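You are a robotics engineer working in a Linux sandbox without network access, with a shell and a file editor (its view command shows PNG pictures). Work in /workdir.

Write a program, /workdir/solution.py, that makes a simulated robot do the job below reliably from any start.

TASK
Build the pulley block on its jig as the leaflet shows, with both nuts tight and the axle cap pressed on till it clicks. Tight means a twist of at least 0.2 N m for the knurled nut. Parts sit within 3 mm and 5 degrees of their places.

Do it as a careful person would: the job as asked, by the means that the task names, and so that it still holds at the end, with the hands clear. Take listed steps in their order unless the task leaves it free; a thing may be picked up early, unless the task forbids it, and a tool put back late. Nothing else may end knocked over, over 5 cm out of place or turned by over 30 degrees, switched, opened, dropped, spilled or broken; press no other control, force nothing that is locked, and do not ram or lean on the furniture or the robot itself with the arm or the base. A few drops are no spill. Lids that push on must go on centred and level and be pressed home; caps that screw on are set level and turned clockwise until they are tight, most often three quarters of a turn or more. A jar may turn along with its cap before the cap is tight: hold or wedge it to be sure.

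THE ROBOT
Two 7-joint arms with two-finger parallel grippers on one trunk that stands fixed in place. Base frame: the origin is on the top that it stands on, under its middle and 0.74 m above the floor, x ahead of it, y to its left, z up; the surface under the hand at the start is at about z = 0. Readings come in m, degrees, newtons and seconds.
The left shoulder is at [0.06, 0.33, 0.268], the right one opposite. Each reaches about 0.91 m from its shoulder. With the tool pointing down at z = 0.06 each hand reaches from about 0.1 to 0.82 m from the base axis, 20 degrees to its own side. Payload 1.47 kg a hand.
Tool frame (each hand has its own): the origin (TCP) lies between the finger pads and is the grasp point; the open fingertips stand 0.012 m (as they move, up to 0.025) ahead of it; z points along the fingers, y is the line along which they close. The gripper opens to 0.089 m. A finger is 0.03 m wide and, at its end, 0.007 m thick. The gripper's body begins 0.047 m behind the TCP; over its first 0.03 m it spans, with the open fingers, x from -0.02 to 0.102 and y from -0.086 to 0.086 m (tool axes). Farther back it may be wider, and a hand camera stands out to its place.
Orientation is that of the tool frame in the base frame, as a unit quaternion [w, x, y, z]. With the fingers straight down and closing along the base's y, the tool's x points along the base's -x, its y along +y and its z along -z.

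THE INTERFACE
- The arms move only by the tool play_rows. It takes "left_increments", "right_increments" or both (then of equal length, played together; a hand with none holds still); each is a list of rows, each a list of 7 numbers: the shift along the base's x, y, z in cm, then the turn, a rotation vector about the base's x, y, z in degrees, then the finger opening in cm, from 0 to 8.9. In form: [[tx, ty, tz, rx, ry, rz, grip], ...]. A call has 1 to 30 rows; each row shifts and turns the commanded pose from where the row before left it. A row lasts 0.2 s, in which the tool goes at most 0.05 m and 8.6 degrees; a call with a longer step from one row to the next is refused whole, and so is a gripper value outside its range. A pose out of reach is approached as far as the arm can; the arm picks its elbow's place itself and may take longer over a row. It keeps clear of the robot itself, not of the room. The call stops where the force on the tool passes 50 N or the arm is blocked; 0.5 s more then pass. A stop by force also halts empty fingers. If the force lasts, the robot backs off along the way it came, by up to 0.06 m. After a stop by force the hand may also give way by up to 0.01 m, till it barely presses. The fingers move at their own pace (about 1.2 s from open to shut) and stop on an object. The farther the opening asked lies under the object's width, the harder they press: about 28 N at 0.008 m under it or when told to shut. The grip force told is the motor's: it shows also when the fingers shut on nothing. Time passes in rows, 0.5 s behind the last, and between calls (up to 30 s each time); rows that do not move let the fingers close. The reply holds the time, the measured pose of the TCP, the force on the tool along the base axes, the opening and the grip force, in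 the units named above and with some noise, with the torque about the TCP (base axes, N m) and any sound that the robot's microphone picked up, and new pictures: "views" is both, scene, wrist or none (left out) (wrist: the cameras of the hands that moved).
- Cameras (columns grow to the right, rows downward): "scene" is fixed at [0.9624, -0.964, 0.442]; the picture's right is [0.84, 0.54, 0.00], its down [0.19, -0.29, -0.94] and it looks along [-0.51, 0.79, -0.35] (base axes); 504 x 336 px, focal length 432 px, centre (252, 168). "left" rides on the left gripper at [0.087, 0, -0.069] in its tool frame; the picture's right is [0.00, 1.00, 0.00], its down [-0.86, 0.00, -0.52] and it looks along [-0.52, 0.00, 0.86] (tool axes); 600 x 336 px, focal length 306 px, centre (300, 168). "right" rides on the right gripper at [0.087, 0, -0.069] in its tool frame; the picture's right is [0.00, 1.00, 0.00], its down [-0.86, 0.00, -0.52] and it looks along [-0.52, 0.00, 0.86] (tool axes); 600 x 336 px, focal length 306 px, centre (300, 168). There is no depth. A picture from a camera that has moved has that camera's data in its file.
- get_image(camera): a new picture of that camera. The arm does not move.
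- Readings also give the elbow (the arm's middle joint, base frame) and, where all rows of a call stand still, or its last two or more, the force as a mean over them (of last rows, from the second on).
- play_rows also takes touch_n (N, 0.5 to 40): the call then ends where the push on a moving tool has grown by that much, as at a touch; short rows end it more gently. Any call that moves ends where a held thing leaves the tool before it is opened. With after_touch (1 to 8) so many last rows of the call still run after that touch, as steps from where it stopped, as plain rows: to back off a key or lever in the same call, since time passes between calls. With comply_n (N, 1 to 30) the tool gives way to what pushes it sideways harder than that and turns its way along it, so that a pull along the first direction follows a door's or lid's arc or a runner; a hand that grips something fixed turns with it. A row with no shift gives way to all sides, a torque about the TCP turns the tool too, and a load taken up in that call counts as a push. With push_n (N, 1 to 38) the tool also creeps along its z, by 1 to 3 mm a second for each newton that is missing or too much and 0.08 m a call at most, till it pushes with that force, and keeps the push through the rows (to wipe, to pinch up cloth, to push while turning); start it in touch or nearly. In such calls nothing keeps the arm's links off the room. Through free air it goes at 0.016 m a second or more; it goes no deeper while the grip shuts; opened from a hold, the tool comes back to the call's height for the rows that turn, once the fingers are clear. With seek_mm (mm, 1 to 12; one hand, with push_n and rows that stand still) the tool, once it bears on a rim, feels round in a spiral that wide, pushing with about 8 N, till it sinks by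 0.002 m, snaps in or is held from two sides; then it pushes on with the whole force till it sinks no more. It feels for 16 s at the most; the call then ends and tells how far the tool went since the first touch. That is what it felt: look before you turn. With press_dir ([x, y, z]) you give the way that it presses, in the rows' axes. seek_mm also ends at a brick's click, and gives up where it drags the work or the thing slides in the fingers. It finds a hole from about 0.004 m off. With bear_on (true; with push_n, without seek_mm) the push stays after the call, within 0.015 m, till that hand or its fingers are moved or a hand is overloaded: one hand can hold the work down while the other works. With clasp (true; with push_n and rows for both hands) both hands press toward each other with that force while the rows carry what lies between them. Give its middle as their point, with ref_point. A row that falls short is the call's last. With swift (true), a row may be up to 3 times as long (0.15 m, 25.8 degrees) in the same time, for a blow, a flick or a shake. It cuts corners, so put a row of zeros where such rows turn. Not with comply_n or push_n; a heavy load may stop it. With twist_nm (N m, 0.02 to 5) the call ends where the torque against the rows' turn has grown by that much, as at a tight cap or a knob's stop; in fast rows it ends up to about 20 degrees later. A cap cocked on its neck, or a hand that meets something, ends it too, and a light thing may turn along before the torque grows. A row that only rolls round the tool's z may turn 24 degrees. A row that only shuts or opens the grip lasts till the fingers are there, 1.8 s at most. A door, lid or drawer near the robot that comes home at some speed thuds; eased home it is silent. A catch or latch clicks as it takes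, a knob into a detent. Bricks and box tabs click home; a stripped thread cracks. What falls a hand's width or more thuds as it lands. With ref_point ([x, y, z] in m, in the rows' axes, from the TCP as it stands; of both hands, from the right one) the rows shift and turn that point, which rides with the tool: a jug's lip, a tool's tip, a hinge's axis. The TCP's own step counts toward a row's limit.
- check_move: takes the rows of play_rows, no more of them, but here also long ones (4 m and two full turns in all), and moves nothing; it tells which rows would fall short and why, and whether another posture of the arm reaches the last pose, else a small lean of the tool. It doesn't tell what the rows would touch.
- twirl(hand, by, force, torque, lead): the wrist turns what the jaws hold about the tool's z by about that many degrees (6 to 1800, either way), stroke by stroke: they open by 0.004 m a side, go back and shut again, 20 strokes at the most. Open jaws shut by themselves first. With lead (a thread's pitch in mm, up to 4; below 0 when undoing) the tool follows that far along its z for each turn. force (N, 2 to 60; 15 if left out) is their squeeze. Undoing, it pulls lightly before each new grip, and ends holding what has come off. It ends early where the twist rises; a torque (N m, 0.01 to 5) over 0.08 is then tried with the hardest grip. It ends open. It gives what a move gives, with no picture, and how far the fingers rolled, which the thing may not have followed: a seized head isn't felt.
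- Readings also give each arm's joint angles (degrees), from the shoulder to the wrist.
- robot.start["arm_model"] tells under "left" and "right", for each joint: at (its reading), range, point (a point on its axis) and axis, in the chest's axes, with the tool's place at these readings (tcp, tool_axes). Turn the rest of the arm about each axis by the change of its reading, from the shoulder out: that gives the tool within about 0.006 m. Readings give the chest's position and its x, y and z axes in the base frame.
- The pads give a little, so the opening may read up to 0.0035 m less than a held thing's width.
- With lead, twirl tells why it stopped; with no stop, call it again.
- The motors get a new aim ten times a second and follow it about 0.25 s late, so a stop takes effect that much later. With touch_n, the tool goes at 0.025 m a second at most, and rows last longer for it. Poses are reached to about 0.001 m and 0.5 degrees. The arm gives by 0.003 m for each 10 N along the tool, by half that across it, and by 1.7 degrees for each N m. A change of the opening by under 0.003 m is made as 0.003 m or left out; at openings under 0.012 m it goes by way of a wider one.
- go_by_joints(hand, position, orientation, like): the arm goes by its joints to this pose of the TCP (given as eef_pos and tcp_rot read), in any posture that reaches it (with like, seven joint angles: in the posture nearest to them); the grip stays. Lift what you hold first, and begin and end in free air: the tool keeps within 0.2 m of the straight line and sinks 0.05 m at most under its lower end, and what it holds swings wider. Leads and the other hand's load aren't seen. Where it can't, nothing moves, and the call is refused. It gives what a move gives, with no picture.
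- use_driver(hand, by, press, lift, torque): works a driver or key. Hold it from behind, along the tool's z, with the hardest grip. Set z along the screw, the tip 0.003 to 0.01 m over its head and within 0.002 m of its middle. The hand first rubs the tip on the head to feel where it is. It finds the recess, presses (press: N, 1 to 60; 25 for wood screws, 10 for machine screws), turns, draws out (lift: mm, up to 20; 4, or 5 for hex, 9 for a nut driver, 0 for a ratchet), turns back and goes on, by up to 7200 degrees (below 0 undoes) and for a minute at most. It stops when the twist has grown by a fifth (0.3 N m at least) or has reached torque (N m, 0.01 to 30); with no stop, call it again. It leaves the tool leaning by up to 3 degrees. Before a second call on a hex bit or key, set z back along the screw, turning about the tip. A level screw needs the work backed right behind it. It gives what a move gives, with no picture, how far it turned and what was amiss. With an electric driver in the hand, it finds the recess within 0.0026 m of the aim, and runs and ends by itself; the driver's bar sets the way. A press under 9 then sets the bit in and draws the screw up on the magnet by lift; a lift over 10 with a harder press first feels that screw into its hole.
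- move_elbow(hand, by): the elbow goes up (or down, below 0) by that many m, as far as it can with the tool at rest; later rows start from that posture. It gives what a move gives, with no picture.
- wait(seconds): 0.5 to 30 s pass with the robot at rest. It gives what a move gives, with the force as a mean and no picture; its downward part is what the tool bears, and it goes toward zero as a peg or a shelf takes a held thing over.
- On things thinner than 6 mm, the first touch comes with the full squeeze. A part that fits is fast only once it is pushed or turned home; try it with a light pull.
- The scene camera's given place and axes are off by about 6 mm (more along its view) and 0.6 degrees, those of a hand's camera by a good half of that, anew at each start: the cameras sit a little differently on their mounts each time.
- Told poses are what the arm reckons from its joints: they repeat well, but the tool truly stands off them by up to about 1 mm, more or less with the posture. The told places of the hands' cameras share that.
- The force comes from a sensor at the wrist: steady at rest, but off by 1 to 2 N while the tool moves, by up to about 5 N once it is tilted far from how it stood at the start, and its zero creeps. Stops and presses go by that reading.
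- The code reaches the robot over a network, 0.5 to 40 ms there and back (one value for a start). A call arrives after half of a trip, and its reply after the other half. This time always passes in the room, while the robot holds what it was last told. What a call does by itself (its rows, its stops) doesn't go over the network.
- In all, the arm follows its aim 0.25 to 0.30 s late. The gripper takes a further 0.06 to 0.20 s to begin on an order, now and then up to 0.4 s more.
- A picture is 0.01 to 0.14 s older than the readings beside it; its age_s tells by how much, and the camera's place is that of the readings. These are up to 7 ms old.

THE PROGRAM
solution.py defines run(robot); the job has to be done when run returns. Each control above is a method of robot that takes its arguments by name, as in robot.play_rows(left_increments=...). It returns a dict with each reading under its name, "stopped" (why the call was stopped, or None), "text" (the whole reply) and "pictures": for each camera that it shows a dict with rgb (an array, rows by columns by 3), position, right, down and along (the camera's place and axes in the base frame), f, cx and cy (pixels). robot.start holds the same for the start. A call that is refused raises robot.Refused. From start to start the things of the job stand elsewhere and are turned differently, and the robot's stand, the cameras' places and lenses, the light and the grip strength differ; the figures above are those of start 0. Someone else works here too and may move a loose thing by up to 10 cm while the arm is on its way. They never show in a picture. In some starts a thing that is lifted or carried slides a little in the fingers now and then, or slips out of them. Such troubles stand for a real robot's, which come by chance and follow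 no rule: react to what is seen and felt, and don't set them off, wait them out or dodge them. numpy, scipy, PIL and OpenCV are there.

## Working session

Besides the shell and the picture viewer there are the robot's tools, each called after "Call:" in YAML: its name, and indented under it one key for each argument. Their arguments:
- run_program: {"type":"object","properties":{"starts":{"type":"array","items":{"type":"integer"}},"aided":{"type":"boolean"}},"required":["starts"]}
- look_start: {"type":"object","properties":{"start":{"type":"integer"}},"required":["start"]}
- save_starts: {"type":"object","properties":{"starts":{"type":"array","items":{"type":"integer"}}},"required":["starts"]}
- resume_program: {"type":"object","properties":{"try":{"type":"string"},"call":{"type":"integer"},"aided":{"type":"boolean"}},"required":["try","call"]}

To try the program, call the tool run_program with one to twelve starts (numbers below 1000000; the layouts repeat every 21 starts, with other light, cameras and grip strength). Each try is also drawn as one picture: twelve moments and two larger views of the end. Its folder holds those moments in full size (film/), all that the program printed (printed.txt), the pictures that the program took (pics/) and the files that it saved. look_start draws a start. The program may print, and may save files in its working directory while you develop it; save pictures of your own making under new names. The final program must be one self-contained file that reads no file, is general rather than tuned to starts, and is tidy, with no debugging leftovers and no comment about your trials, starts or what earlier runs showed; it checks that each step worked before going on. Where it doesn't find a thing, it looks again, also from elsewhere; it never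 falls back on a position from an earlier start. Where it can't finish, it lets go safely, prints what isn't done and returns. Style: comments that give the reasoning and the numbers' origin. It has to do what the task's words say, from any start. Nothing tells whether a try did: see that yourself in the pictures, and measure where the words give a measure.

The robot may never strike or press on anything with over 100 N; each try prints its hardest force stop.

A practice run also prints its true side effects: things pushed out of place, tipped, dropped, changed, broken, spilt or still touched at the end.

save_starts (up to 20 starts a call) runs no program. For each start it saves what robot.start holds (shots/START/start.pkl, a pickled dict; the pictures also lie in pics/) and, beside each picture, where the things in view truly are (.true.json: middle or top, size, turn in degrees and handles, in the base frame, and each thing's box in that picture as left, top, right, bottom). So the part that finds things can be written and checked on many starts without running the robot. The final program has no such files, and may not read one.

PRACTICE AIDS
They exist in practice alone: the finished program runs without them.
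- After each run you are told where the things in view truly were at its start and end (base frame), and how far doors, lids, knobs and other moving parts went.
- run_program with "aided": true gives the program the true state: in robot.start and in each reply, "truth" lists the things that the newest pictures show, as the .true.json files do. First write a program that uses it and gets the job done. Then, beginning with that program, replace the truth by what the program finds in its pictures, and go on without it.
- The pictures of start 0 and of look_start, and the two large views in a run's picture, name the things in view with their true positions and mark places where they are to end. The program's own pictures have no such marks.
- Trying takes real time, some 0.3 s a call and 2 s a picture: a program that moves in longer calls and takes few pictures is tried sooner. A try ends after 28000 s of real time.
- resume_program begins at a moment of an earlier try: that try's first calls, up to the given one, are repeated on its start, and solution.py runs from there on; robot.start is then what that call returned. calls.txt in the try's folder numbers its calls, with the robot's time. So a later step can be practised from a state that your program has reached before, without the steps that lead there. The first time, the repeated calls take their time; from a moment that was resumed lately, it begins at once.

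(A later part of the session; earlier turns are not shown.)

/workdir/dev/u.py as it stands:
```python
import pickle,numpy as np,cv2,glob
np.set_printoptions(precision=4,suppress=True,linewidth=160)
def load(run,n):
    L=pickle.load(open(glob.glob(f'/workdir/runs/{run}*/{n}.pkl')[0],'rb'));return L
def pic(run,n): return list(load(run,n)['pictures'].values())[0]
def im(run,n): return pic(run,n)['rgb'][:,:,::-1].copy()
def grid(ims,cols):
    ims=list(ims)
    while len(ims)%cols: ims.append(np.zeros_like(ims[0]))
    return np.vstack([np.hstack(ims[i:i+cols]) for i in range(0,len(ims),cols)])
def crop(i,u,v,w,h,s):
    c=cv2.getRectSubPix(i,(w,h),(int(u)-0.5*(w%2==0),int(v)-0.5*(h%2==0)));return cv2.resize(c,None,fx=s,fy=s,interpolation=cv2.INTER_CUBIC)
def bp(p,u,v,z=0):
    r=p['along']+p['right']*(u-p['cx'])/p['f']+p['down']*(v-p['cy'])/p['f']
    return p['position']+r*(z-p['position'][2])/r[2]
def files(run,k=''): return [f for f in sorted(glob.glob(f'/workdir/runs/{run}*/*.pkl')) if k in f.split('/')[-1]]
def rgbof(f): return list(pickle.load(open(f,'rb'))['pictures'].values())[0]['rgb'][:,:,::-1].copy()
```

```bash
cd /workdir; cat src/e_find.py src/f_bench.py
```

```text
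# ---------------------------------------------------------------- finding things

UPRIGHT, UPSIDE_DOWN = np.eye(3), turn(X * 180)
# A true part scores 0.4 to 0.9, as shine and shade hide some of its edges; chance edges score less.
FAIR_SCORE = 0.3


def patch(radius):
    steps = np.arange(-round(radius / CELL), round(radius / CELL) + 1) * CELL
    return np.dstack([*np.meshgrid(steps, steps, indexing="ij"), np.zeros((len(steps),) * 2)])


def stencils(kind):
    """Matched filters: the part's footprint less a band round it, for each way it can lie."""
    yaws = [0] if kind.round else range(0, 360 if any(kind.hole) else 180, 15)
    filters = []
    for yaw, face in product(yaws, [UPRIGHT, UPSIDE_DOWN] if kind is HOOK else [UPRIGHT]):
        axes = turn(Z * yaw) @ face
        distance = cover(kind.discs, patch(kind.radius + 0.01) @ axes)
        inside, band = distance < 0, (distance > 4) & (distance < 10)
        filters.append((axes, np.float32(inside / inside.sum() - band / band.sum())))
    return filters


STENCILS = {kind: stencils(kind) for kind in KINDS}
USUAL_HEIGHT = {DIVIDER: 0.0195, CHEEK: 0.02, WASHER: 0.0158}       # these come on racks


def blobs(view, kind, most=8):
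    """Poses at which a patch has the kind's colour and size, the best first."""
    z = USUAL_HEIGHT.get(kind, kind.height / 2)
    share, seen = view.from_above(kind.colour, kind.height if kind is SPACER else z)     # its wall mirrors the bench
    column, row, width, height = cv2.boundingRect(np.uint8(seen > 0.5))
    window = np.s_[row:row + height, column:column + width]
    if not width:
        return []
    answers = np.array([cv2.filter2D(share[window], -1, stencil, borderType=cv2.BORDER_CONSTANT) for _, stencil in STENCILS[kind]])
    best, found = answers.max(0), []
    while len(found) < most and best.max() > 0.15:
        i, j = np.unravel_index(best.argmax(), best.shape)
        found.append(Pose(np.array([GRID_X[window][i, j], GRID_Y[window][i, j], z]), STENCILS[kind][answers[:, i, j].argmax()][0]))
        cv2.circle(best, (int(j), int(i)), int(np.clip(2 * kind.radius, 0.016, 0.045) / CELL), 0, -1)
    return found


def weed(parts):
    """Keep one reading of each place. A large part explains away the small ones that its
    bosses and holes resemble."""
    kept = []
    for part in sorted(parts, key=lambda part: -part.score * (1 + min(part.kind.radius, 0.03) / 0.02) - 3 * part.sure):
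        own_place = all(apart(part.pose.p, other.pose.p) > 0.012
                        and cover(other.kind.discs, other.pose.inverse()(part.pose.p)) > 2 for other in kept)
        if part.sure or own_place and part.score > FAIR_SCORE:
            kept.append(part)
    return kept


def match(views, kind, guess, spread, slides=()):
    """Fit a part. The ends of a long one may be far off, as its turn is only guessed to 8 degrees."""
    reaches = (10, 6, 4, 2, 1.5) if kind.radius > 0.04 and slides else (3, 2, 1.5, 1.5)
    return Part(kind, *fit_pose(views, kind.shape, kind.colour, guess, spread, slides, reaches))


def glance(view):
    """All parts in one view, taken to lie level at their usual heights."""
    return weed([match([view], kind, guess, [10, 10, 0, 0, 0, 10], (6,))
                 for kind in KINDS for guess in blobs(view, kind)])


def crossing(views, points):
    """Where the cameras' sight lines through these points meet, and by how much they miss."""
    across = [np.eye(3) - np.outer(*[unit(point - view.camera.p)] * 2) for view, point in zip(views, points)]
    middle = np.linalg.lstsq(sum(across), sum(a @ point for a, point in zip(across, points)), rcond=None)[0]
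    return middle, np.linalg.norm(across[0] @ (middle - points[0]))


def identify(views, kind, guess, floors):
    """How a part lies near this guess: level on one of these floors, or, as after a fall, on
    its side or leaning. The less likely a reading, the more clearly it has to fit best."""
    def reading(axes, z, spread, doubt):
        sight = guess.p - views[-1].camera.p
        part = match(views, kind, Pose(guess.p + sight * (z - guess.p[2]) / sight[2], axes), spread, (12, 4))
        return part.score - doubt, part

    level = [10, 10, 0, 0, 0, 10 * (not kind.round)]
    readings = [reading(guess.R, floor + kind.height / 2, level, 0) for floor in floors]
    if kind in (NUT, CAP):
        readings += [reading(UPSIDE_DOWN, floor + kind.height / 2, level, 0.03) for floor in floors]
    if all(score < (0.7 if kind.height < 0.005 else 0.55) for score, _ in readings):
        readings.append(reading(guess.R, guess.p[2], [15] * 3 + [15 * (kind.radius > 0.01)] * 3, 0.06))
        readings += [reading(turn(turn(Z * toward) @ X * 25) @ guess.R, guess.p[2], [15] * 6, 0.1)
                     for toward in range(0, 360, 60)]
        if kind.round and kind is not WASHER:
            readings += [reading(turn(Z * toward) @ turn(Y * 90), floor + kind.radius, [10, 10, 0, 0, 0, 15], 0.03)
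                         for floor, toward in product(floors, range(0, 180 if kind.two_faced else 360, 15))]
    return max(readings, key=lambda scored: scored[0])[1]


def examine(views, kind, near, within, ground):
    """The parts of one kind that two views agree on. ground holds the points of all that is known."""
    parts = []
    for first, second in product(*[blobs(view, kind) for view in views]):
        point, miss = crossing(views, [first.p, second.p])
        if miss < 0.003 + kind.radius / 10 and -0.012 < point[2] < 0.12 and apart(point, near) < within:
            tops = np.unique(np.append(ground[apart(ground.T, point) < kind.radius + 0.004, 2], 0).round(3))
            floors = tops[np.abs(tops + kind.height / 2 - point[2]) < 0.014 + kind.radius / 5]
            parts.append(identify(views, kind, Pose(point, second.R), floors))
    return weed([part for part in parts if part.points()[:, 2].min() > -0.004])


def read_label(views, cheek):
    """The outer cheek's outline is the same turned by half; its label belongs on its -y side."""
    def whiteness(y):
        strip = cheek.pose(line((-15, y, 2), (15, y, 2), 20) * MM)
        return sum(sample(view.maps["white"] - view.maps["red"], view.project(strip)).mean() for view in views)

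    if whiteness(18) > whiteness(-18) + 0.5:
        cheek.pose = cheek.pose.nudged([0, 0, 0, 0, 0, 180])


def mosaic(views, colour, z):
    """A map of where any of the views shows this colour, taken to lie at height z."""
    return np.max([view.from_above(colour, z)[0] for view in views], axis=0)


def locate(views, colour, half, facing, beside=None):
    """Where a rectangle of this colour and these half sizes (mm) lies with bare bench round it.
    Its x axis is the one nearer to facing. beside is a fixture that it is not."""
    bare = mosaic(views, "bench", 0)
    solid = mosaic(views, colour, 0.01) * (1 - bare)
    if beside:
        solid[beside.spans(np.dstack([GRID_X, GRID_Y, 0 * GRID_X]), 0.01)] = 0
    cells = patch(np.hypot(*half) * MM + 0.016)

    def best_place(yaw):
        outside = (np.abs(cells @ turn(Z * yaw))[..., :2] / MM - half).max(-1)
        core = ramp(outside, 1, -1)
        answer = sum(cv2.filter2D(image, -1, np.float32(area / area.sum()), borderType=cv2.BORDER_CONSTANT)
                     for image, area in ((solid - bare, core), (bare, (outside < 12) - core)))
        return answer.max(), yaw, answer.argmax()

    rough = max(map(best_place, range(facing - 90, facing + 90, 10)))[1]
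    likeness, yaw, cell = max(map(best_place, range(rough - 6, rough + 7)))
    if likeness < 0.9:      # of 2; plates hide half of their rack, and the leaflet the bench behind it
        raise Trouble("the jig, the racks and the leaflet were not all found")
    return Pose(np.array([GRID_X.flat[cell], GRID_Y.flat[cell], 0]), turn(Z * yaw))


# ---------------------------------------------------------------- what stands where

# At this height of the TCP a held part passes 25 mm over the studs.
HOVER = 0.16
# The leaflet stands like a tent: half sizes of its footprint, and its profile from back to front (mm).
LEAFLET_HALF, LEAFLET_PROFILE = (98, 208), ([-98, -50, 98], [0, 265, 0])
ARM_FOOT_RADIUS, WRIST_RADIUS = 0.065, 0.05


def room(points, pose, opening, width):
    """The least distance from the points to the gripper while it closes from opening to width.
    What is lower than the fingertips is ground, and does not count."""
    tip, half = tip_reach(width), opening / 2
    lowest = pose(list(product((-0.015, 0.015), (-half, half), [tip])))[:, 2].min()
    if lowest < -0.0003:
        return lowest
    local = pose.inverse()(points[points[:, 2] > lowest + 0.0003])
    local[:, 1] = np.abs(local[:, 1])
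    local = local[(local[:, 1] < 0.11) & (np.abs(local[:, 0] - 0.025) < 0.1)]
    boxes = [([-wide, width / 2, -0.047], [wide, half + thick, tip - back]) for back, thick, wide in FINGER_STEPS]
    boxes += [([-0.02, -1, -0.2], [0.102, max(0.052, half + 0.042), -0.047]),      # body and camera
              ([-0.055, -1, -0.2], [0, 0.035, -0.07])]                             # cable socket and flange
    return min(np.maximum(low - local, local - high).max(1).min(initial=0.02) for low, high in boxes)


def nearest_pose(side, pose, allowed=lambda pose: True):
    """The nearest pose on the line from the shoulder that the arm can take, or None."""
    out = unit((pose.p - shoulder(side)) * [1, 1, 0])
    tries = (pose.shifted(out * cm / 100) for cm in sorted(range(-14, 25), key=abs))
    return next((near for near in tries if posture(side, near) and allowed(near)), None)


class Bench:
    """The fixtures, the loose parts and those on the jig, as found in the pictures."""

    def __init__(self, views, jig):
        self.bare = mosaic(views, "bench", 0)
        self.jig, self.racks = Fixture(JIG_BOXES, jig), []
        for boxes in (WASHER_RACK_BOXES, PLATE_RACK_BOXES):
            rough = locate(views, "wood", boxes[0][2:4], 0, self.jig)
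            pose, _ = fit_pose(views, Shape(board(*boxes[0])), "wood", rough, [3, 3, 0, 0, 0, 2], (), (4, 2, 2))
            self.racks.append(Fixture(boxes, pose))
        tent = sheet(0, 0, *LEAFLET_HALF, 0, 4)
        tent[:, 2] = np.interp(tent[:, 0] / MM, *LEAFLET_PROFILE) * MM
        self.tall = [locate(views, "white", LEAFLET_HALF, 0)(tent)]
        self.tall += [column(shoulder(side), ARM_FOOT_RADIUS, 0.1) for side in SIDES]
        pins = [column(jig([x * MM, 0, 0]), 0.004, top * MM) for x, top in PINS]
        self.fixed = np.vstack(self.tall + pins + [fixture.points() for fixture in [self.jig] + self.racks])
        self.built = [Part(CHEEK, jig.at_height(CHEEK_TOP - CHEEK.height / 2))]
        self.loose = []
        for view in views:
            self.note(view)

    def points(self, near, without=()):
        points = np.vstack([self.fixed] + [part.points() for part in self.loose + self.built if part not in without])
        return points[apart(points.T, near) < 0.36]

    def can_lie(self, part, view):
        """Parts lie on wood or have bench beside them; the floor and the robot have neither."""
        around = np.c_[arc(*part.pose.p[:2], part.kind.radius + 0.01), np.zeros(28)]
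        return (sample(view.maps["bench"] * view.clear, view.project(around)).mean() > 0.25
                or any(fixture.spans(part.pose.p, 0.01) for fixture in [self.jig] + self.racks))

    def mask(self, view):
        for body in self.tall:
            view.mask(body)

    def note(self, view):
        """Bring the list of loose parts up to date with one view; someone may have moved one."""
        def gone(part):
            uv = view.project(part.points())
            return sample(view.maps["bench"] * view.clear, uv).mean() > 0.9

        self.mask(view)
        seen = [part for part in glance(view) if self.can_lie(part, view) and not self.jig.spans(part.pose.p, 0.003)
                and (part.kind in USUAL_HEIGHT or not any(rack.spans(part.pose.p, 0.003) for rack in self.racks))]
        self.loose = weed([part for part in self.loose if not gone(part)] + seen)

    def study(self, views, kind, near, within):
        """The loose parts of one kind near a place, measured from two views; they replace what was known."""
        for view in views:
            self.mask(view)
        ground = np.vstack([fixture.points() for fixture in [self.jig] + self.racks] + [part.points() for part in self.built])
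        larger = [part for part in self.loose if part.kind.radius > 1.5 * kind.radius]
        parts = [part for part in examine(views, kind, near, within, ground) if self.can_lie(part, views[-1])
                 and not any(other.contains(part.pose.p) for other in self.built + larger if other.kind.radius >= kind.radius)]
        for part in parts:
            part.sure = True
            if kind is CHEEK:
                read_label(views, part)
            self.loose = weed([other for other in self.loose if apart(other.pose.p, part.pose.p) > 0.012] + [part])
        return parts

    def hover(self, side, pose):
        """A pose above this one, between which the arm can fly and the hand turn: its camera
        sweeps a circle of 0.115 m from 0.047 m over the TCP, or lower if the hand leans."""
        pose = pose.at_height(max(HOVER, pose.p[2] + 0.02))
        high = self.fixed[self.fixed[:, 2] > pose.p[2] + (0.035 if pose.tilt > 175 else -0.01)]
        return nearest_pose(side, pose, lambda near: apart(high.T, near.p).min(initial=1) > 0.125)

    def way_up(self, side, pose):
        """From a pose at a part: clear of its neighbours, where the camera has a good view, and hovering."""
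        return [nearest_pose(side, pose.shifted(Z * 0.025)), nearest_pose(side, pose.shifted(Z * 0.055)),
                self.hover(side, pose.shifted(Z * 0.04))]

    def passable(self, side, pose, opening, points):
        """Is the way up free, for the gripper and for the wrist, which comes low if the hand leans far?"""
        way = self.way_up(side, pose)
        if not all(way):
            return False
        wrist = posture(side, pose).wrist
        if min(wrist[2], np.linalg.norm(points - wrist, axis=1).min()) < WRIST_RADIUS + 0.005:
            return False
        between = [start.shifted((end.p - start.p) * share) for start, end in zip([pose] + way, way) for share in (0.5, 1)]
        return all(room(points, at, opening, opening) > 0 for at in between)

    def free_places(self, kind):
        """Where a part can be put down to be gripped anew. A washer is too thin for the pads
        unless it lies on a rail."""
        loose = np.vstack([part.points() for part in self.loose + self.built])
        if kind is WASHER:
            rails = [rack.pose([(x + along) * MM, y * MM, top * MM]) for rack in self.racks
                     for x, y, half, _, top in rack.boxes[1:] for along in ((-90, -30, 30) if half > 100 else (0,))]
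            return [place for place in rails if apart(loose.T, place).min() > 0.022]
        wide = 2 * int((kind.radius + 0.025) / CELL) + 1
        free = cv2.blur(self.bare, (wide, wide)) > 0.9
        places = np.dstack([GRID_X, GRID_Y, 0 * GRID_X])[::15, ::15][free[::15, ::15]]
        taken = np.vstack([self.fixed, loose])
        return [place for place in places if apart(taken.T, place).min() > kind.radius + 0.035]
```

```bash
cd /workdir; cat src/g_plan.py
```

```text
# ---------------------------------------------------------------- choosing grips

@dataclass(eq=False)
class Step:
    """One part of the leaflet: its kind, its pin (0 is the axle) and the height that it rests on."""
    kind: Kind
    pin: int
    seat: float

    def __str__(self):
        return f"{self.kind.name} on the {('axle', 'left stud', 'right stud')[self.pin]} at {self.seat / MM:.0f} mm"

    def target(self, jig):
        return jig @ Pose(np.array([self.pin * PITCH, 0, self.seat + self.kind.height / 2]) - self.kind.hole, UPRIGHT)

    def tool_pose(self, side, jig, hold):
        """Where the tool stands when a part with this pose in it is seated, or None. Round
        parts go in with the fingers on either side of the row of pins."""
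        target = self.target(jig)
        if self.kind.round:
            axis = hold.R[:, 2] * -np.sign(hold.R[2, 2])
            level = turn(np.degrees(np.cross(axis, -Z)))
            poses = [Pose(target.p - axes @ hold.p, axes) for axes in (jig.R @ attitude(yaw) @ level for yaw in (0, 180))]
        else:
            poses = [target.nudged([0, 0, 0, 0, 0, yaw]) @ hold.inverse() for yaw in (0, 180 * (self.kind is DIVIDER))]
        poses = [pose for pose in poses if posture(side, pose) and posture(side, pose.at_height(HOVER))]
        return min(poses, key=lambda pose: abs(posture(side, pose).joints[6]), default=None)


@dataclass(eq=False)
class Grip:
    """A way to hold a part, in mm."""
    width: float
    depth: float                    # how far the fingertips should reach below the part's middle
    least: float                    # and how far they must: the pads end 2 mm short of them
    plays: tuple = (12, 6)          # how much wider the jaws come down
    point: tuple = (0, 0, 0)
    yaws: tuple = tuple(range(0, 180, 15))     # of the closing line, from the part's y
    firm: bool = True               # if not, it only serves to bring the part to a better place


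# The eye and the hook are held close to their centres of mass, or they droop between the pads.
GRIPS = {
    BUSH: [Grip(15.4, 3, -1)], SPACER: [Grip(13.6, 2, -1)], SHEAVE: [Grip(51.5, 5.5, 0, (10, 6))],
    NUT: [Grip(26.5, 4, -1)], CAP: [Grip(17.5, 4.5, -1)], WASHER: [Grip(24, 4.8, 3, (10, 6))],
    DIVIDER: [Grip(58, 5.5, 1, (9, 5), yaws=(0,))], CHEEK: [Grip(58, 6, 1.5, (9, 5), yaws=(0,))],
    EYE: [Grip(32.5, 6, 3, (10, 6), (-9.4, 0, 0), (0, 15, -15, 30, -30)),
          Grip(17.6, 6, 0, (10, 6), (17.5, 0, 0), (0,), firm=False)],
    HOOK: [Grip(17, 6, 3, (5.5,), (-0.6, 11.2, 0), (37,)),
           Grip(57, 6, 3, (10, 6), (18.9, 0, 0), (0, 15, -15), firm=False)],
}
# A washer that lies flat slips from under the pads. The corners of the fingers get hold of it
# if they are pressed on the ground, with the hand leaning by 30 degrees or more.
CORNER_PINCH = Grip(22, 1.2, 0, (10,), firm=False)
# The camera limits how far the hand can lean one way close to the bench, the cable socket the other way.
PITCH_RANGE = (-30, 65)


@dataclass(eq=False)
class Grasp:
    grip: Grip
    pose: Pose
    opening: float
    cost: float
    side: str = ""

    @property
    def spare(self):
        """How much higher the hand may stay if a finger meets the ground first."""
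        return (self.grip.depth - self.grip.least) * MM / -self.pose.R[2, 2]


def righting_pitch(kind, hold):
    """The pitch of the tool that brings a held part nearest to upright, and the tilt that is left."""
    axis = hold.R[:, 2]
    needed = np.degrees(np.arctan2(axis[0], -axis[2]))
    needed = wrap(needed - 45) + 45 if kind in (NUT, CAP) else (needed + 45) % 180 - 45
    if abs(axis[1]) > 0.7 or needed < -45:
        return 0, 180
    pitch = np.clip(needed, *PITCH_RANGE)
    return pitch, abs(needed - pitch)


def is_square(kind, hold):
    """Is a part so held that it can go on the jig with the fingers pointing down?"""
    upness = abs(hold.R[2, 2]) if kind.round and kind.two_faced else -hold.R[2, 2]
    return upness > np.cos(np.radians(8)) and (not kind.round or abs(hold.p[0]) < 0.004)


def closing_lines(part):
    """Each grip that suits the way a part lies, with each line along which the jaws can close."""
    kind, axis = part.kind, part.pose.R[:, 2]
    first = unit(np.cross(Z, axis)) if kind.round and abs(axis[2]) < 0.999 else part.pose.R[:, 1]
    for grip in GRIPS[kind] + [CORNER_PINCH] * (kind is WASHER):
        if kind.round and (abs(axis[2]) if kind.two_faced else axis[2]) < 0.6:
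            grip = replace(grip, depth=min(kind.radius / MM - 1, 6.5), least=3.5)
            yield replace(grip, width=kind.height / MM, least=1, firm=False), axis
        for yaw in grip.yaws:
            yield grip, turn(axis * yaw) @ first


def grasps(part):
    """All grasps of a part, regardless of its surroundings. Those cost least that go straight
    to the jig, then those from which it is set down upright and without a fall."""
    kind, points = part.kind, part.points()
    for (grip, closing), sign in product(closing_lines(part), (1, -1)):
        if abs(closing[2]) > (0.55 if grip is not CORNER_PINCH else 0.05):
            continue
        closing = closing * sign
        down = unit(closing[2] * closing - Z)
        square = (angle(down, part.pose.R[:, 2], closing) + 90) % 180 - 90
        leans = product({0, -12, 12, -24, 24, round(square) * (abs(square) < 30)}, (0, -5, 5, -10, 10))
        for pitch, aside in product((45, 35, 55), (-14,)) if grip is CORNER_PINCH else leans:
            axes = np.c_[np.cross(closing, down), closing, down] @ turn(Y * pitch)
            in_tool = [aside * MM, 0, tip_reach(grip.width * MM) - grip.depth * MM]
            pose = Pose(part.pose(np.multiply(grip.point, MM)) - axes @ in_tool, axes)
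            hold = pose.inverse() @ part.pose
            cost = 0.15 * (180 - pose.tilt) + 0.2 * abs(aside) + 20 * (not grip.firm)
            if aside or not (grip.firm and is_square(kind, hold)):
                righting, tilt = righting_pitch(kind, hold)
                up = attitude(0, righting)[2]
                tips = np.array([[x, 0, tip_reach(grip.width * MM)] for x in (-0.015, 0.015)])
                fall = (pose.inverse()(points) @ up).min() - (tips @ up).min()
                cost += 30 + 0.4 * tilt + 2 * max(fall / MM, 0)
            for rank, play in enumerate(grip.plays):
                yield Grasp(grip, pose, (grip.width + play) * MM, cost + 7 * rank)


def plan_grasp(bench, part, step, failed, like=None, without=()):
    """The best grasp that an arm can make, or None. It keeps away from grasps that have
    failed, and near to the one it is to be like; else the camera faces away from the shoulder."""
    options = []
    for grasp, side in product(grasps(part), SIDES):
        across = -part.pose.p[1] * SIDES[side]
        if across > 0.2:
            continue
        usual = like.pose.R if like else attitude(heading(part.pose.p - shoulder(side)))
        turned = np.degrees(np.arccos(np.clip((np.trace(usual.T @ grasp.pose.R) - 1) / 2, -1, 1)))
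        repeats = sum(apart(old.p, grasp.pose.p) < 0.015 and np.trace(old.R.T @ grasp.pose.R) > 2.7 for old in failed)
        cost = grasp.cost + turned / 30 + 8 * repeats + (10 * (side != like.side) if like else 20 * max(across, 0))
        options.append(replace(grasp, cost=cost, side=side))
    points, best = bench.points(part.pose.p, [part, *without]), None
    for grasp in sorted(options, key=lambda grasp: grasp.cost):
        if best and grasp.cost >= best.cost:
            break
        sizes = grasp.opening, grasp.grip.width * MM
        if not posture(grasp.side, grasp.pose):
            continue
        clearance = room(points, grasp.pose.shifted(Z * grasp.spare), *sizes) / MM
        if clearance < 0.2:
            continue
        grasp.cost += 0.4 * max(8 - clearance, 0)**2 + 4 * (room(points, grasp.pose, *sizes) < 0)
        hold = grasp.pose.inverse() @ part.pose
        if step and is_square(part.kind, hold) and not step.tool_pose(grasp.side, bench.jig.pose, hold):
            grasp.cost += 30
        if not (best and grasp.cost >= best.cost) and bench.passable(grasp.side, grasp.pose, grasp.opening, points):
            best = grasp
    return best


def plan_rest(bench, side, held, width, start):
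    """The pose of the tool in which a held part, or a finger, meets a free place near start."""
    pitch, _ = righting_pitch(held.kind, held.pose)
    tips = [[x, 0, tip_reach(width)] for x in (-0.015, 0.015)]
    up = attitude(0, pitch)[2]
    height = -(np.vstack([held.points()] + tips * (held.kind is not WASHER)) @ up).min()
    # From 0.33 m off the shoulder, the hand can point straight down at any turn and height.
    places = [place for place in bench.free_places(held.kind) if 0.33 < apart(place, shoulder(side)) < 0.58]
    for place in sorted(places, key=lambda place: apart(place, start.p)):
        points = bench.points(place)
        for yaw in sorted(range(0, 360, 15), key=lambda yaw: abs(wrap(yaw - heading(place - shoulder(side))))):
            axes = attitude(yaw, pitch)
            pose = Pose(place - axes @ held.pose.p * [1, 1, 0] + Z * height, axes)
            if (posture(side, pose) and room(points, pose.shifted(Z * MM), width + 0.012, width) > 0.003
                    and bench.passable(side, pose, width + 0.012, points)):
                return pose
    raise Trouble(f"there is no free place for the {held.kind.name}")
```

```bash
cd /workdir; cat src/h_job.py
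```

```text
# ---------------------------------------------------------------- handling a part

class Hand(Arm):
    """An arm with its camera, and the part that it holds, whose pose is in the tool frame."""

    def __init__(self, robot, side):
        super().__init__(robot, side)
        self.lens = Lens()
        self.jig = None     # as this arm measures it, so that the errors of its joints cancel
        self.held, self.held_width = None, 0.0

    def look(self, opening=None):
        self.move(opening=opening, hold=1, views="wrist")
        return View(self.reply, self.side, self.lens)

    def go(self, *poses, **options):
        for pose in poses:
            if not pose or not self.move(pose, **options):
                raise Trouble(self.stopped or "a pose is out of reach")

    def lower(self, pose, step, touch):
        """Go down by feel, and give the height that is left. The force reading is rough while
        the tool moves, so a stop counts only if a second go gets no farther."""
        for _ in range(4):
            before = self.pose.p[2]
            if self.move(pose, step=step, touch_n=touch) or before - self.pose.p[2] < 0.001:
                break
            self.check_hold()
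        return self.pose.p[2] - pose.p[2]

    def press(self, force, rows, **options):
        self.move(hold=rows, push_n=force, press_dir=[0, 0, -1], **options)
        self.aim = self.pose

    def holds(self):
        return self.held is not None and self.width > self.held_width - 0.003 and "left the tool" not in (self.stopped or "")

    def check_hold(self):
        if self.held and not self.holds():
            raise Trouble(f"the {self.held.kind.name} has slipped out")

    def take(self, part, grasp):
        """From just above: go down, close, and check by the width that it is the part."""
        grip = grasp.grip
        if self.lower(grasp.pose.shifted(Z * (grasp.spare + 0.003)), 0.0025, 4) > 0.002:
            raise Trouble("a finger has met something")
        if grip is CORNER_PINCH:
            self.move(grasp.pose.shifted(-Z * 0.004), step=0.001, touch_n=2)
            self.press(6, 3)
            self.press(6, 3, opening=0.018)     # a full squeeze would flip the washer out
        else:
            if not self.move(grasp.pose, step=0.001, touch_n=2.5):
                # The tips are on the ground, and they will come forward as the jaws close.
                self.move(self.pose.shifted(Z * (tip_reach(grip.width * MM) - tip_reach(grasp.opening))))
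            self.move(opening=0)
        if abs(self.width - grip.width * MM) > 0.003:
            raise Trouble(f"the jaws have not closed on the {part.kind.name}")
        hold = self.pose.inverse() @ part.pose
        self.held = Part(part.kind, hold.shifted(-Y * hold(np.multiply(grip.point, MM))[1]))
        self.held_width = self.width

    def inspect(self):
        """See where the part is between the fingers now. One view cannot tell a small part's
        distance, so it is taken to have slid, if at all, the way its weight pulls."""
        view, kind, hold = self.look(), self.held.kind, self.held.pose
        self.check_hold()

        def slid(x):
            return Pose(hold.p + x[:3] * MM, turn(x[3:]) @ hold.R)

        spread = [0, 0, 6, 0, 0, 0] if kind.radius < 0.02 else [0.3, 1, 6, 0.1, 1, 4 * (not kind.round)]
        fits = [fit([view], kind.shape, kind.colour, lambda x: view.tool @ slid(x), spread, slides, reaches)
                for slides, reaches in (((), (3, 2, 1.5)), ((18, 5), (6, 3, 2, 1.5)))]
        x, score = fits[1] if fits[1][1] > fits[0][1] + 0.05 else fits[0]
        if score > 0.2:
            self.held = Part(kind, slid(x), score)

    def release(self):
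        self.held = None
        self.move(opening=self.width + 0.008, hold=1)

    def thread(self, seated, entry):
        """Bring the held part over its pin, which it meets entry above its seat, and down.
        Where it bears on a rim, feel round for the hole. Gives the height that is left."""
        self.go(seated.shifted(Z * (entry + 0.007)))
        for force in (3, 5, 8, 0):
            mouth = seated.shifted(Z * max(entry - 0.005, -0.002))
            if self.pose.p[2] < mouth.p[2] + 0.001 or self.lower(mouth, 0.0012, 2.5) < 0.001:
                self.lower(seated.shifted(-Z * 0.002), 0.003, 4)
            self.check_hold()
            left = self.pose.p[2] - seated.p[2]
            if left < 0.002 or not force:
                return left
            self.press(force, 1, seek_mm=3)
            self.check_hold()
            if self.pose.p[2] - seated.p[2] < left - 0.0015:
                seated = self.pose.at_height(seated.p[2])


# ---------------------------------------------------------------- the job

def leaflet_steps():
    """A layer is a bush high, and a plate closes it."""
    steps, level = [], CHEEK_TOP
    for right, left, top in ((SPACER, SPACER, DIVIDER), (EYE, HOOK, DIVIDER), (SPACER, SPACER, CHEEK)):
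        steps += [Step(BUSH, 0, level), Step(SHEAVE, 0, level), Step(right, -1, level), Step(left, 1, level),
                  Step(top, 0, level + BUSH.height)]
        level += BUSH.height + top.height
    steps += [Step(WASHER, pin, level) for pin in (-1, 1)] + [Step(NUT, pin, level + WASHER.height) for pin in (-1, 1)]
    return steps + [Step(CAP, 0, level + 0.0005)]


# How far above its seat a part comes to rest by itself (felt): the nut at the start of the
# thread, the cap at its snap, and the washer when the fingertips beside it meet the cheek.
SHORT_OF_SEAT = {NUT: 0.0105, CAP: 0.004, WASHER: 0.004}
TIGHT = 0.3             # N m; half as much again as the task asks
THREAD_PITCH = 1.25     # mm, of an M8 stud
TRIES = 12


class Job:
    def __init__(self, robot):
        self.robot = robot
        self.hands = {side: Hand(robot, side) for side in SIDES}
        self.hand = self.hands["right"]     # the one at work; the other waits at its side
        self.bench = None
        self.todo = leaflet_steps()
        self.failed = []    # poses of grasps that have not worked
        self.leads = []     # where to look first for a part that has gone astray

    def park(self):
        self.hand.fly(Pose(np.array([0.36, 0.5 * SIDES[self.hand.side], 0.2]), attitude(0)))

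    def use(self, side):
        if side != self.hand.side:
            self.park()
            self.hand = self.hands[side]
        return self.hand

    def rise(self):
        hand = self.hand
        if hand.aim.p[2] < HOVER - 0.01:
            hand.go(*self.bench.way_up(hand.side, hand.aim)[::2], step=0.025)

    def survey(self):
        """Four views by each hand cover its half of the bench. Then each camera is calibrated on the jig."""
        views = {side: [] for side in SIDES}
        for side, sign in SIDES.items():
            hand = self.use(side)
            for x, y, pitch in ((0.39, 0.13, 0), (0.52, 0.13, 25), (0.52, 0.45, 25), (0.39, 0.45, 0)):
                hand.fly(Pose(np.array([x, y * sign, 0.24]), attitude(0, pitch)))
                views[side].append(hand.look())
        jig = locate(views["left"] + views["right"], "wood", JIG_BOXES[0][2:4], 90)
        for side in ("right", "left"):
            self.calibrate(self.use(side), jig)
            for view in views[side]:
                view.correct(self.hand.lens.errors)
                view.mask_fingers()
        self.bench = Bench(views["left"] + views["right"], self.hand.jig)

    def calibrate(self, hand, jig):
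        for aslant in (0, 25, -25):
            views = []
            for yaw, (offset, z) in product((0, 180), (([0.01, -0.05, 0], 0.155), ([0.03, 0.05, 0], 0.2))):
                axes = jig.R @ attitude(yaw + aslant)
                pose = nearest_pose(hand.side, Pose(jig.p + axes @ offset + Z * z, axes))
                if pose:
                    hand.fly(pose)
                    views.append(hand.look())
            errors, hand.jig, score = calibrate(views, jig)
            if len(views) > 2 and score > FAIR_SCORE:
                hand.lens.errors = errors
                return
        raise Trouble("the studded cheek was not found on the jig")

    def search(self, kind, widest):
        """Look for a part that is not on the list: at the leads, then ever farther from them,
        each place from two sides."""
        leads, self.leads = self.leads or [self.bench.jig.pose.p], []
        raster = [np.array([x, y, 0]) for x, y in product((0.19, 0.34, 0.48, 0.62), np.arange(-0.6, 0.61, 0.2))
                  if x > 0.2 or abs(y) > 0.1]
        tours = [(min(apart(spot, lead) for lead in leads) + 0.12 * bool(aslant), spot * [1, 1, 0], aslant)
                 for spot, aslant in product(leads + raster, (0, 130))]
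        known = [part.pose.p for part in self.bench.loose if part.kind is kind]
        for distance, spot, aslant in sorted(tours, key=lambda tour: tour[0]):
            if distance > widest:
                break
            side = self.hand.side if abs(spot[1]) < 0.1 else "left" if spot[1] > 0 else "right"
            axes = attitude(heading(spot - shoulder(side)) + aslant)
            poses = [self.bench.hover(side, Pose(spot + axes @ [0.03, across, 0], axes)) for across in (-0.04, 0.04)]
            if not all(poses):
                continue
            hand, views = self.use(side), []
            for pose in poses:
                hand.fly(pose)
                views.append(hand.look(WIDEST))
            for part in self.bench.study(views, kind, spot, 0.2):
                if all(apart(part.pose.p, other) > 0.012 for other in known):
                    return part
        return None

    def choose(self, step):
        """The part for this step. One that has gone astray comes first, as it may lie in the way;
        then one that overhangs another part."""
        def rank(part):
            others = [other.points() for other in self.bench.loose if other.pose.p[2] < part.pose.p[2] - 0.005]
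            covers = any(cover(part.kind.discs, part.pose.inverse()(points)).min() < 15 for points in others)
            return part.score + part.sure + 0.3 * covers - 0.5 * sum(apart(old.p, part.pose.p) < 0.03 for old in self.failed)

        def listed():
            return [part for part in self.bench.loose if part.kind is step.kind]

        part = self.search(step.kind, 0.2 if listed() else np.inf) if self.leads or not listed() else None
        return part or max(listed(), key=rank, default=None)

    def look_closely(self, part, grasp):
        """Measure a part from two places on the way down to it."""
        hand, bench = self.use(grasp.side), self.bench
        _, close, above = bench.way_up(hand.side, grasp.pose)
        ahead, across = (unit(axis * [1, 1, 0]) for axis in grasp.pose.R.T[:2])
        besides = [bench.hover(hand.side, above.shifted(sign * 0.06 * across - 0.03 * ahead).at_height(0)) for sign in (1, -1)]
        hand.fly(max(filter(None, besides), key=lambda pose: pose.p[0], default=above))
        views = [hand.look(grasp.opening)]
        bench.note(views[0])
        hand.go(above, close)
        views.append(hand.look())
        bench.loose = [other for other in bench.loose if other.kind is not part.kind or apart(other.pose.p, part.pose.p) > 0.012]
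        found = bench.study(views, part.kind, part.pose.p, 0.025)
        if not found:
            raise Trouble(f"the {part.kind.name} is not where it was seen")
        return min(found, key=lambda other: apart(other.pose.p, part.pose.p))

    def pick(self, part, grasp, step):
        """Pick a part up. If a close look calls for quite another grasp, it is looked at again from there."""
        for _ in range(3):
            self.leads = [part.pose.p]
            self.failed.append(grasp.pose)
            part, planned = self.look_closely(part, grasp), grasp
            self.failed.pop()
            grasp = plan_grasp(self.bench, part, step, self.failed, planned)
            if not grasp:
                break
            if grasp.side == planned.side and np.linalg.norm(turn_between(planned.pose.R, grasp.pose.R)) < 20:
                low, close, above = self.bench.way_up(grasp.side, grasp.pose)
                self.failed.append(grasp.pose)
                self.bench.loose.remove(part)
                self.hand.go(close, low, opening=grasp.opening)
                self.hand.take(part, grasp)
                self.hand.go(low, step=0.002 if grasp.grip is CORNER_PINCH else 0.01)
                self.hand.check_hold()
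                self.failed.pop()
                self.hand.go(close, above, step=0.025)
                return grasp
            self.rise()
        raise Trouble(f"no way was found to grip the {part.kind.name}")

    def set_down(self):
        """Put the held part on a free place, as upright as the hand can bring it."""
        hand = self.hand
        pose = plan_rest(self.bench, hand.side, hand.held, hand.width, hand.pose)
        low, close, above = self.bench.way_up(hand.side, pose)
        hand.fly(above)
        hand.go(close, low)
        hand.check_hold()
        if hand.move(pose.shifted(Z * 0.005), step=0.003, touch_n=4):
            hand.move(pose.shifted(-Z * 0.002), step=0.001, touch_n=2)
        kind, place = hand.held.kind, hand.pose @ hand.held.pose
        hand.release()
        self.rise()
        if abs(place.R[2, 2]) > 0.85:
            self.bench.loose.append(Part(kind, Pose(place.p, UPRIGHT) if kind.round else place, FAIR_SCORE + 0.1, True))
            self.leads = []
        else:
            self.leads = [place.p]

    def make_room(self, part, step):
        """No grasp is free: move aside the neighbour that is in the way."""
        for other in sorted(self.bench.loose, key=lambda other: apart(other.pose.p, part.pose.p))[1:4]:
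            grasp = plan_grasp(self.bench, part, step, [], without=[other]) and plan_grasp(self.bench, other, None, self.failed)
            if grasp:
                self.pick(other, grasp, None)
                return self.set_down()
        self.bench.loose.remove(part)
        self.leads = [part.pose.p]
        raise Trouble(f"the {part.kind.name} lies where the fingers do not get at it")

    def sits(self, part, step):
        """Is a part seen in its place? The limits are two thirds of the task's."""
        target = step.target(self.hand.jig)
        turned = abs(wrap(heading(part.pose.R[:, 0]) - heading(target.R[:, 0]))) * (step.kind in (EYE, HOOK, CHEEK))
        return np.linalg.norm(part.pose.p - target.p) < 0.002 and max(turned, part.pose.tilt) < 3.3

    def seen_on_pin(self, step):
        """Fit the part on its pin in a new view: its height and, for a long one, its turn and droop."""
        hand, kind = self.hand, step.kind
        target, pivot = step.target(hand.jig), Pose(np.array(kind.hole, float), UPRIGHT)
        view = hand.look(WIDEST)

        def place(x):
            return (target @ pivot).nudged(x) @ pivot.inverse()

        free = 5 * any(kind.hole)
        x, score = max((fit([view], kind.shape, kind.colour, place, [0, 0, 5, 0, free / 20, free], (), reaches)
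                        for reaches in ((3, 2, 1.5), (12, 8, 4, 2, 1.5))), key=lambda result: result[1])
        return Part(kind, place(x), score)

    def tighten(self, step):
        """Run the nut down till the twist is reached, and check that it was the washer that stopped it."""
        hand = self.hand
        centre = step.target(hand.jig).p
        for _ in range(7):
            hand.held = None
            hand.read(self.robot.twirl(hand=hand.side, by=1800, force=15, torque=TIGHT, lead=THREAD_PITCH))
            hand.aim, hand.opening = hand.pose, hand.width
            if hand.stopped:
                break
            # The tips must stay 2 mm over the nut's final seat, or they would rub on the cheek.
            z = max(hand.pose.p[2], step.seat + 0.002 + tip_reach(2 * NUT.radius))
            hand.go(Pose(np.append(centre[:2], z), attitude(heading(hand.pose.R[:, 0]))))
        if "rose to the torque" not in (hand.stopped or ""):
            raise Trouble(f"the nut has not come tight: {hand.stopped}")

    def snap_on(self, step):
        """Press the cap till it clicks. The pads may slide down it first; then shut fingertips press on its top."""
        hand = self.hand
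        hand.press(28, 14)
        clicked = "snap" in (hand.reply.get("heard") or "")
        hand.move(hand.pose.shifted(Z * 0.006))     # the arm gives by 8 mm under that push
        hand.release()
        if not clicked:
            top = Pose(step.target(hand.jig).p + Z * (CAP.height / 2 + tip_reach(0)), hand.aim.R)
            hand.go(top.shifted(Z * 0.025))
            hand.move(opening=0)
            hand.lower(top, 0.002, 4)
            hand.press(34, 14)
            clicked = "snap" in (hand.reply.get("heard") or "")
        return clicked

    def mount(self, step):
        """Put the held part in its place. It is there if it was felt to land at the right height,
        or else is seen there; what can turn on its pin or has been screwed down is always looked at."""
        hand, kind = self.hand, step.kind
        hand.fly(step.tool_pose(hand.side, hand.jig, hand.held.pose).at_height(HOVER))
        hand.inspect()
        seated = is_square(kind, hand.held.pose) and step.tool_pose(hand.side, hand.jig, hand.held.pose)
        if not seated:
            raise Trouble(f"the {kind.name} has shifted between the fingers")
        short = SHORT_OF_SEAT.get(kind, 0)
        entry = (AXLE_TOP if kind.round and not step.pin else STUD_TOP) - step.seat - short
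        left = hand.thread(seated.shifted(Z * short), entry)
        if left > min(entry - 0.003, 0.008):
            raise Trouble(f"the {kind.name} has not gone down its pin")
        self.leads = [step.target(hand.jig).p]
        sure = abs(left) < 0.0025 and kind not in (EYE, HOOK, NUT)
        if kind is NUT:
            self.tighten(step)
        elif kind is CAP:
            sure = self.snap_on(step)
        else:
            hand.release()
        hand.go(hand.aim.at_height(HOVER), step=0.02)
        return sure or self.sits(self.seen_on_pin(step), step)

    def attempt(self, step):
        """One go at a step; True if it is done. A go may also end with the part put somewhere handier."""
        part = self.choose(step)
        if part is None:
            raise Lost(f"no {step.kind.name} was found on the bench")
        if self.sits(part, step) and step.kind is not NUT:
            self.bench.loose.remove(part)
            return True
        grasp = plan_grasp(self.bench, part, step, self.failed)
        if not grasp:
            return self.make_room(part, step)
        grasp = self.pick(part, grasp, step)
        hand = self.hand
        if grasp.grip.firm and is_square(step.kind, hand.held.pose) and step.tool_pose(hand.side, hand.jig, hand.held.pose):
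            return self.mount(step)
        return self.set_down()

    def recover(self):
        """After a mishap: end up hovering with an empty hand."""
        hand = self.hand
        for _ in range(3):
            try:
                if hand.holds():
                    self.rise()
                    return self.set_down()
                if hand.held:
                    self.leads = [hand.pose.p] + [(hand.pose.p + lead) / 2 for lead in self.leads[:1]] + self.leads
                    hand.held = None
                if hand.opening < hand.width:
                    hand.release()
                return self.rise()
            except (Trouble, self.robot.Refused) as trouble:
                print("while getting clear:", trouble)

    def do(self, step):
        self.failed, self.leads = [], []
        for _ in range(TRIES):
            try:
                if self.attempt(step):
                    self.bench.built.append(Part(step.kind, step.target(self.bench.jig.pose)))
                    return
            except (Trouble, self.robot.Refused) as trouble:
                print(f"{step}: {trouble}")
                self.recover()
        raise Lost(f"the {step} has not worked in {TRIES} goes")


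def run(robot):
    job = Job(robot)
    try:
        job.survey()
        while job.todo:
            job.do(job.todo[0])
            job.todo.pop(0)
    except (Lost, Trouble, robot.Refused) as trouble:
        print(f"Stopped: {trouble}. Not done: {'; '.join(map(str, job.todo))}.")
    else:
        print("The pulley block is built.")
    try:
        job.park()
    except (Trouble, robot.Refused) as trouble:
        print("The arm stays where it is:", trouble)
```

```bash
cd /workdir; cat dev/wrap.py dev/v.py dev/lg.sh dev/x_nonut.py
```

```text
# ================= development wrapper =================
import pickle, time, traceback
LOG = open('log.txt', 'w'); N = [0]; T = [0]; CALL = [0]
def log(*a):
    print(f'[{T[0]:.0f}s c{CALL[0]}]', *a, file=LOG, flush=True)
def fp(P): return f"({P.p[0]*1e3:.1f} {P.p[1]*1e3:.1f} {P.p[2]*1e3:.1f} y{heading(P.R[:,0]):.1f} t{P.tilt:.1f})"
def fo(o):
    if isinstance(o, Pose): return fp(o)
    if isinstance(o, Part): return f"{o.kind.name}{fp(o.pose)}s{o.score:.2f}"
    if isinstance(o, Grasp): return f"G{o.side}{fp(o.pose)}o{o.opening*1e3:.0f} c{o.cost:.0f}"
    if isinstance(o, Kind): return o.name
    if isinstance(o, (list, tuple)): return '[' + ' '.join(map(fo, o)) + ']'
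    if isinstance(o, (float, np.floating)): return f'{o:.4f}'
    if isinstance(o, np.ndarray): return str(o.round(3))
    if isinstance(o, (View, Job, Hand, Bench)): return ''
    return str(o)
def trace(owner, name, extra=lambda *a: '', args=True):
    f = owner[name] if isinstance(owner, dict) else getattr(owner, name)
    def g(*a, **k):
        t = time.process_time()
        try: r = f(*a, **k)
        except Exception as e:
            log(name, fo(a) if args else '', 'RAISED', str(e)[:150]); raise
        log(name, fo(a) if args else '', '->', fo(r), extra(*a), f'cpu{time.process_time()-t:.1f}'); return r
    owner.__setitem__(name, g) if isinstance(owner, dict) else setattr(owner, name, g)
hs = lambda h, *a: f"{fp(h.pose)} w{h.width*1e3:.1f} F{h.force} {fo(h.held)} {h.reply.get('heard','')}"
for n in ('take', 'inspect', 'thread', 'lower', 'press'): trace(Hand, n, hs, n in ('press', 'thread'))
for n in ('choose', 'search', 'set_down', 'seen_on_pin', 'tighten', 'snap_on', 'attempt', 'recover', 'make_room'): trace(Job, n)
trace(Bench, 'study'); trace(globals(), 'plan_grasp', args=False); trace(globals(), 'plan_rest'); trace(globals(), 'calibrate', args=False); trace(globals(), 'locate', args=False)
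trace(Job, 'survey', lambda j: '\n   ' + '\n   '.join(map(fo, j.bench.loose)))
class Spy:
    def __init__(s, r): s.r = r; s.start = r.start; s.Refused = r.Refused; s.hard = None
    def __getattr__(s, n):
        def f(**k):
            L = getattr(s.r, n)(**k); T[0] = L['time_s']; CALL[0] += 1
            if L.get('pictures'):
                M = dict(L); M['pictures'] = {c: dict(p, rgb=cv2.imencode('.png', np.asarray(p['rgb']))[1]) for c, p in L['pictures'].items()}
                pickle.dump(M, open(f'{N[0]:03d}.pkl', 'wb')); log('pic', N[0]); N[0] += 1
            st = L.get('stopped')
            if n == 'twirl' or st and not k.get('touch_n'): log('  ', n, st, L.get('fingers rolled', ''), [L[x + '_eef_pos'] for x in SIDES if x == k.get('hand') or x + '_increments' in k])
            if L.get('heard'): log('   heard', L['heard'])
            h = L.get('hardest press of base, trunk or arm so far')
            if h != s.hard: s.hard = h; log('   ARM PRESS', h); print('ARM PRESS', h, T[0])
            return L
        return f
_do = Job.do
def do(self, step):
    state = dict(bench=self.bench, todo=len(self.todo), side=self.hand.side, hands={s: (h.lens, h.jig) for s, h in self.hands.items()})
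    def enc(o):
        if isinstance(o, Kind): return ('K', o.name)
        if isinstance(o, (Bench, Pose, Part, Fixture, Lens)): return ('O', type(o).__name__, enc(o.__dict__))
        if isinstance(o, dict): return {k: enc(v) for k, v in o.items()}
        if isinstance(o, (list, tuple)): return [enc(v) for v in o]
        return o
    pickle.dump(enc(state), open(f'state{20-len(self.todo):02d}.st', 'wb'))
    log('======', 20 - len(self.todo), step); _do(self, step)
Job.do = do
_run = run
def run(robot):
    try: _run(Spy(robot))
    except Exception: print(traceback.format_exc()[-900:])
    print('t', T[0], 'calls', CALL[0], 'pics', N[0])
import glob,pickle,sys,time,os
_src=''.join(open(f).read() for f in sorted(glob.glob('/workdir/src/*.py')))
open('/tmp/all.py','w').write(_src);sys.path.insert(0,'/tmp')
from all import *
from u import grid,crop,files
np.set_printoptions(precision=3,suppress=True,linewidth=170)
RUNS={'009':.05,'014':-.05,'015_start22':.05,'015_start28':-.05,'015_start32':0,'015_start35':.15,'015_start40':.05,'015_start30':-.05,'008_start0':-.05,'008_start21':-.05,'008_start42':-.05,'008_start63':-.05}
CAL=pickle.load(open('/workdir/dev/cal.pkl','rb')) if os.path.exists('/workdir/dev/cal.pkl') else {}
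def view(f,run=None):
    L=pickle.load(open(f,'rb'));s=list(L['pictures'])[0];ln=Lens()
    if run and (run,s) in CAL: ln.errors=CAL[run,s]
    v=View(L,s,ln);v.truth=L.get('truth',[]);v.side=s;v.name=f.split('/')[-1][:-4];v.reply=L;return v
def draw(v,shape,pose,size=200,txt='',gamma=1):
    _,uv,n=v.outline(shape,pose);c=(uv.min(0)+uv.max(0))/2;s=size/(np.ptp(uv,axis=0).max()*1.15+12)
    I=cv2.warpAffine((255*(v.rgb[:,:,::-1].clip(0,255)/255)**gamma).astype(np.uint8),np.array([[s,0,size/2-s*c[0]],[0,s,size/2-s*c[1]]]),(size,size),flags=cv2.INTER_CUBIC)
    for p,k in zip((uv-c)*s+size/2,sample(v.clear,uv)): cv2.circle(I,tuple(p.round().astype(int).tolist()),1,(255,0,0) if k>.5 else (0,0,255),-1)
    cv2.putText(I,txt,(2,12),0,.4,(0,255,255),1);return I
import all as A, re
exec(open('/workdir/dev/wrap.py').read().split("def trace")[0].replace("open('log.txt', 'w')","None"))
def dec(o):
    if isinstance(o,tuple) and o[0]=='K': return [k for k in KINDS if k.name==o[1]][0]
    if isinstance(o,tuple) and o[0]=='O':
        x=object.__new__(getattr(A,o[1]));x.__dict__.update(dec(o[2]));return x
    if isinstance(o,dict): return {k:dec(v) for k,v in o.items()}
    if isinstance(o,list): return [dec(v) for v in o]
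    return o
_ST={}
def state(run,n=0): return dec(pickle.load(open(f'/workdir/runs/{run}/state{n:02d}.st','rb')))
def pic(run,n):
    L=pickle.load(open(f'/workdir/runs/{run}/{n:03d}.pkl','rb'));s=list(L['pictures'])[0]
    L['pictures'][s]['rgb']=cv2.imdecode(L['pictures'][s]['rgb'],1)
    if run not in _ST: _ST[run]=dec(pickle.load(open(sorted(glob.glob(f'/workdir/runs/{run}/state*.st'))[0],'rb')))['hands']
    v=View(L,s,_ST[run][s][0]);v.truth=L.get('truth',[]);v.side=s;v.name=f'{run[-7:]}/{n}';v.reply=L;v.jig=_ST[run][s][1];return v
def logged(run,pat):
    "yields (last pic no, line)"
    n=-1
    for l in open(f'/workdir/runs/{run}/log.txt'):
        m=re.search(r'\] pic (\d+)',l)
        if m: n=int(m[1])
        elif re.search(pat,l): yield n,l
def full(v,items=(),s=1):
    I=cv2.resize(v.rgb[:,:,::-1].clip(0,255).astype(np.uint8),None,fx=s,fy=s,interpolation=cv2.INTER_CUBIC)
    for p in items:
        _,uv,n=v.outline(p.kind.shape,p.pose)
        for q,k in zip(uv,sample(v.clear,uv)): cv2.circle(I,tuple(((q+.5)*s-.5).round().astype(int).tolist()),1,(255,0,0) if k>.5 else (0,0,255),-1)
    cv2.putText(I,v.name,(2,14),0,.5,(0,255,255),1);return I
def runs(pat): return [p.split('/')[-2] for p in sorted(glob.glob(f'/workdir/runs/{pat}/log.txt'))]
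def tr(v,word): return ' '.join(f"T({t['centre'][0]*1e3:.0f} {t['centre'][1]*1e3:.0f} {t['centre'][2]*1e3:.0f} y{t['yaw']:.0f} t{t['tilt']} z{t['foot_top_z'][0]*1e3:.0f}-{t['foot_top_z'][1]*1e3:.0f})" for t in v.truth if word in t['name'])
#!/bin/bash
# lg.sh run step [nlines] [drop-regex]
sed -n "/====== $2 /,/====== $(($2+1)) /p" /workdir/runs/$1/log.txt | grep -v "${4:-zzzz}" | sed -E 's/ +cpu[0-9.]+//; s/; the commanded pose.*one//; s/ -> None//; s/\[ [a-z ]+ on the [a-z ]+ at [0-9]+ mm\]//; s/\[ \[ \] //' | awk '/ pic /{printf "p"$4" "; next} {print}' | cut -c1-190 | head -${3:-60}
Job.tighten = lambda self, step: self.hand.release()
_sits = Job.sits
Job.sits = lambda self, part, step: True if step.kind is NUT and part.pose.p[2] > 0.08 else _sits(self, part, step)
```

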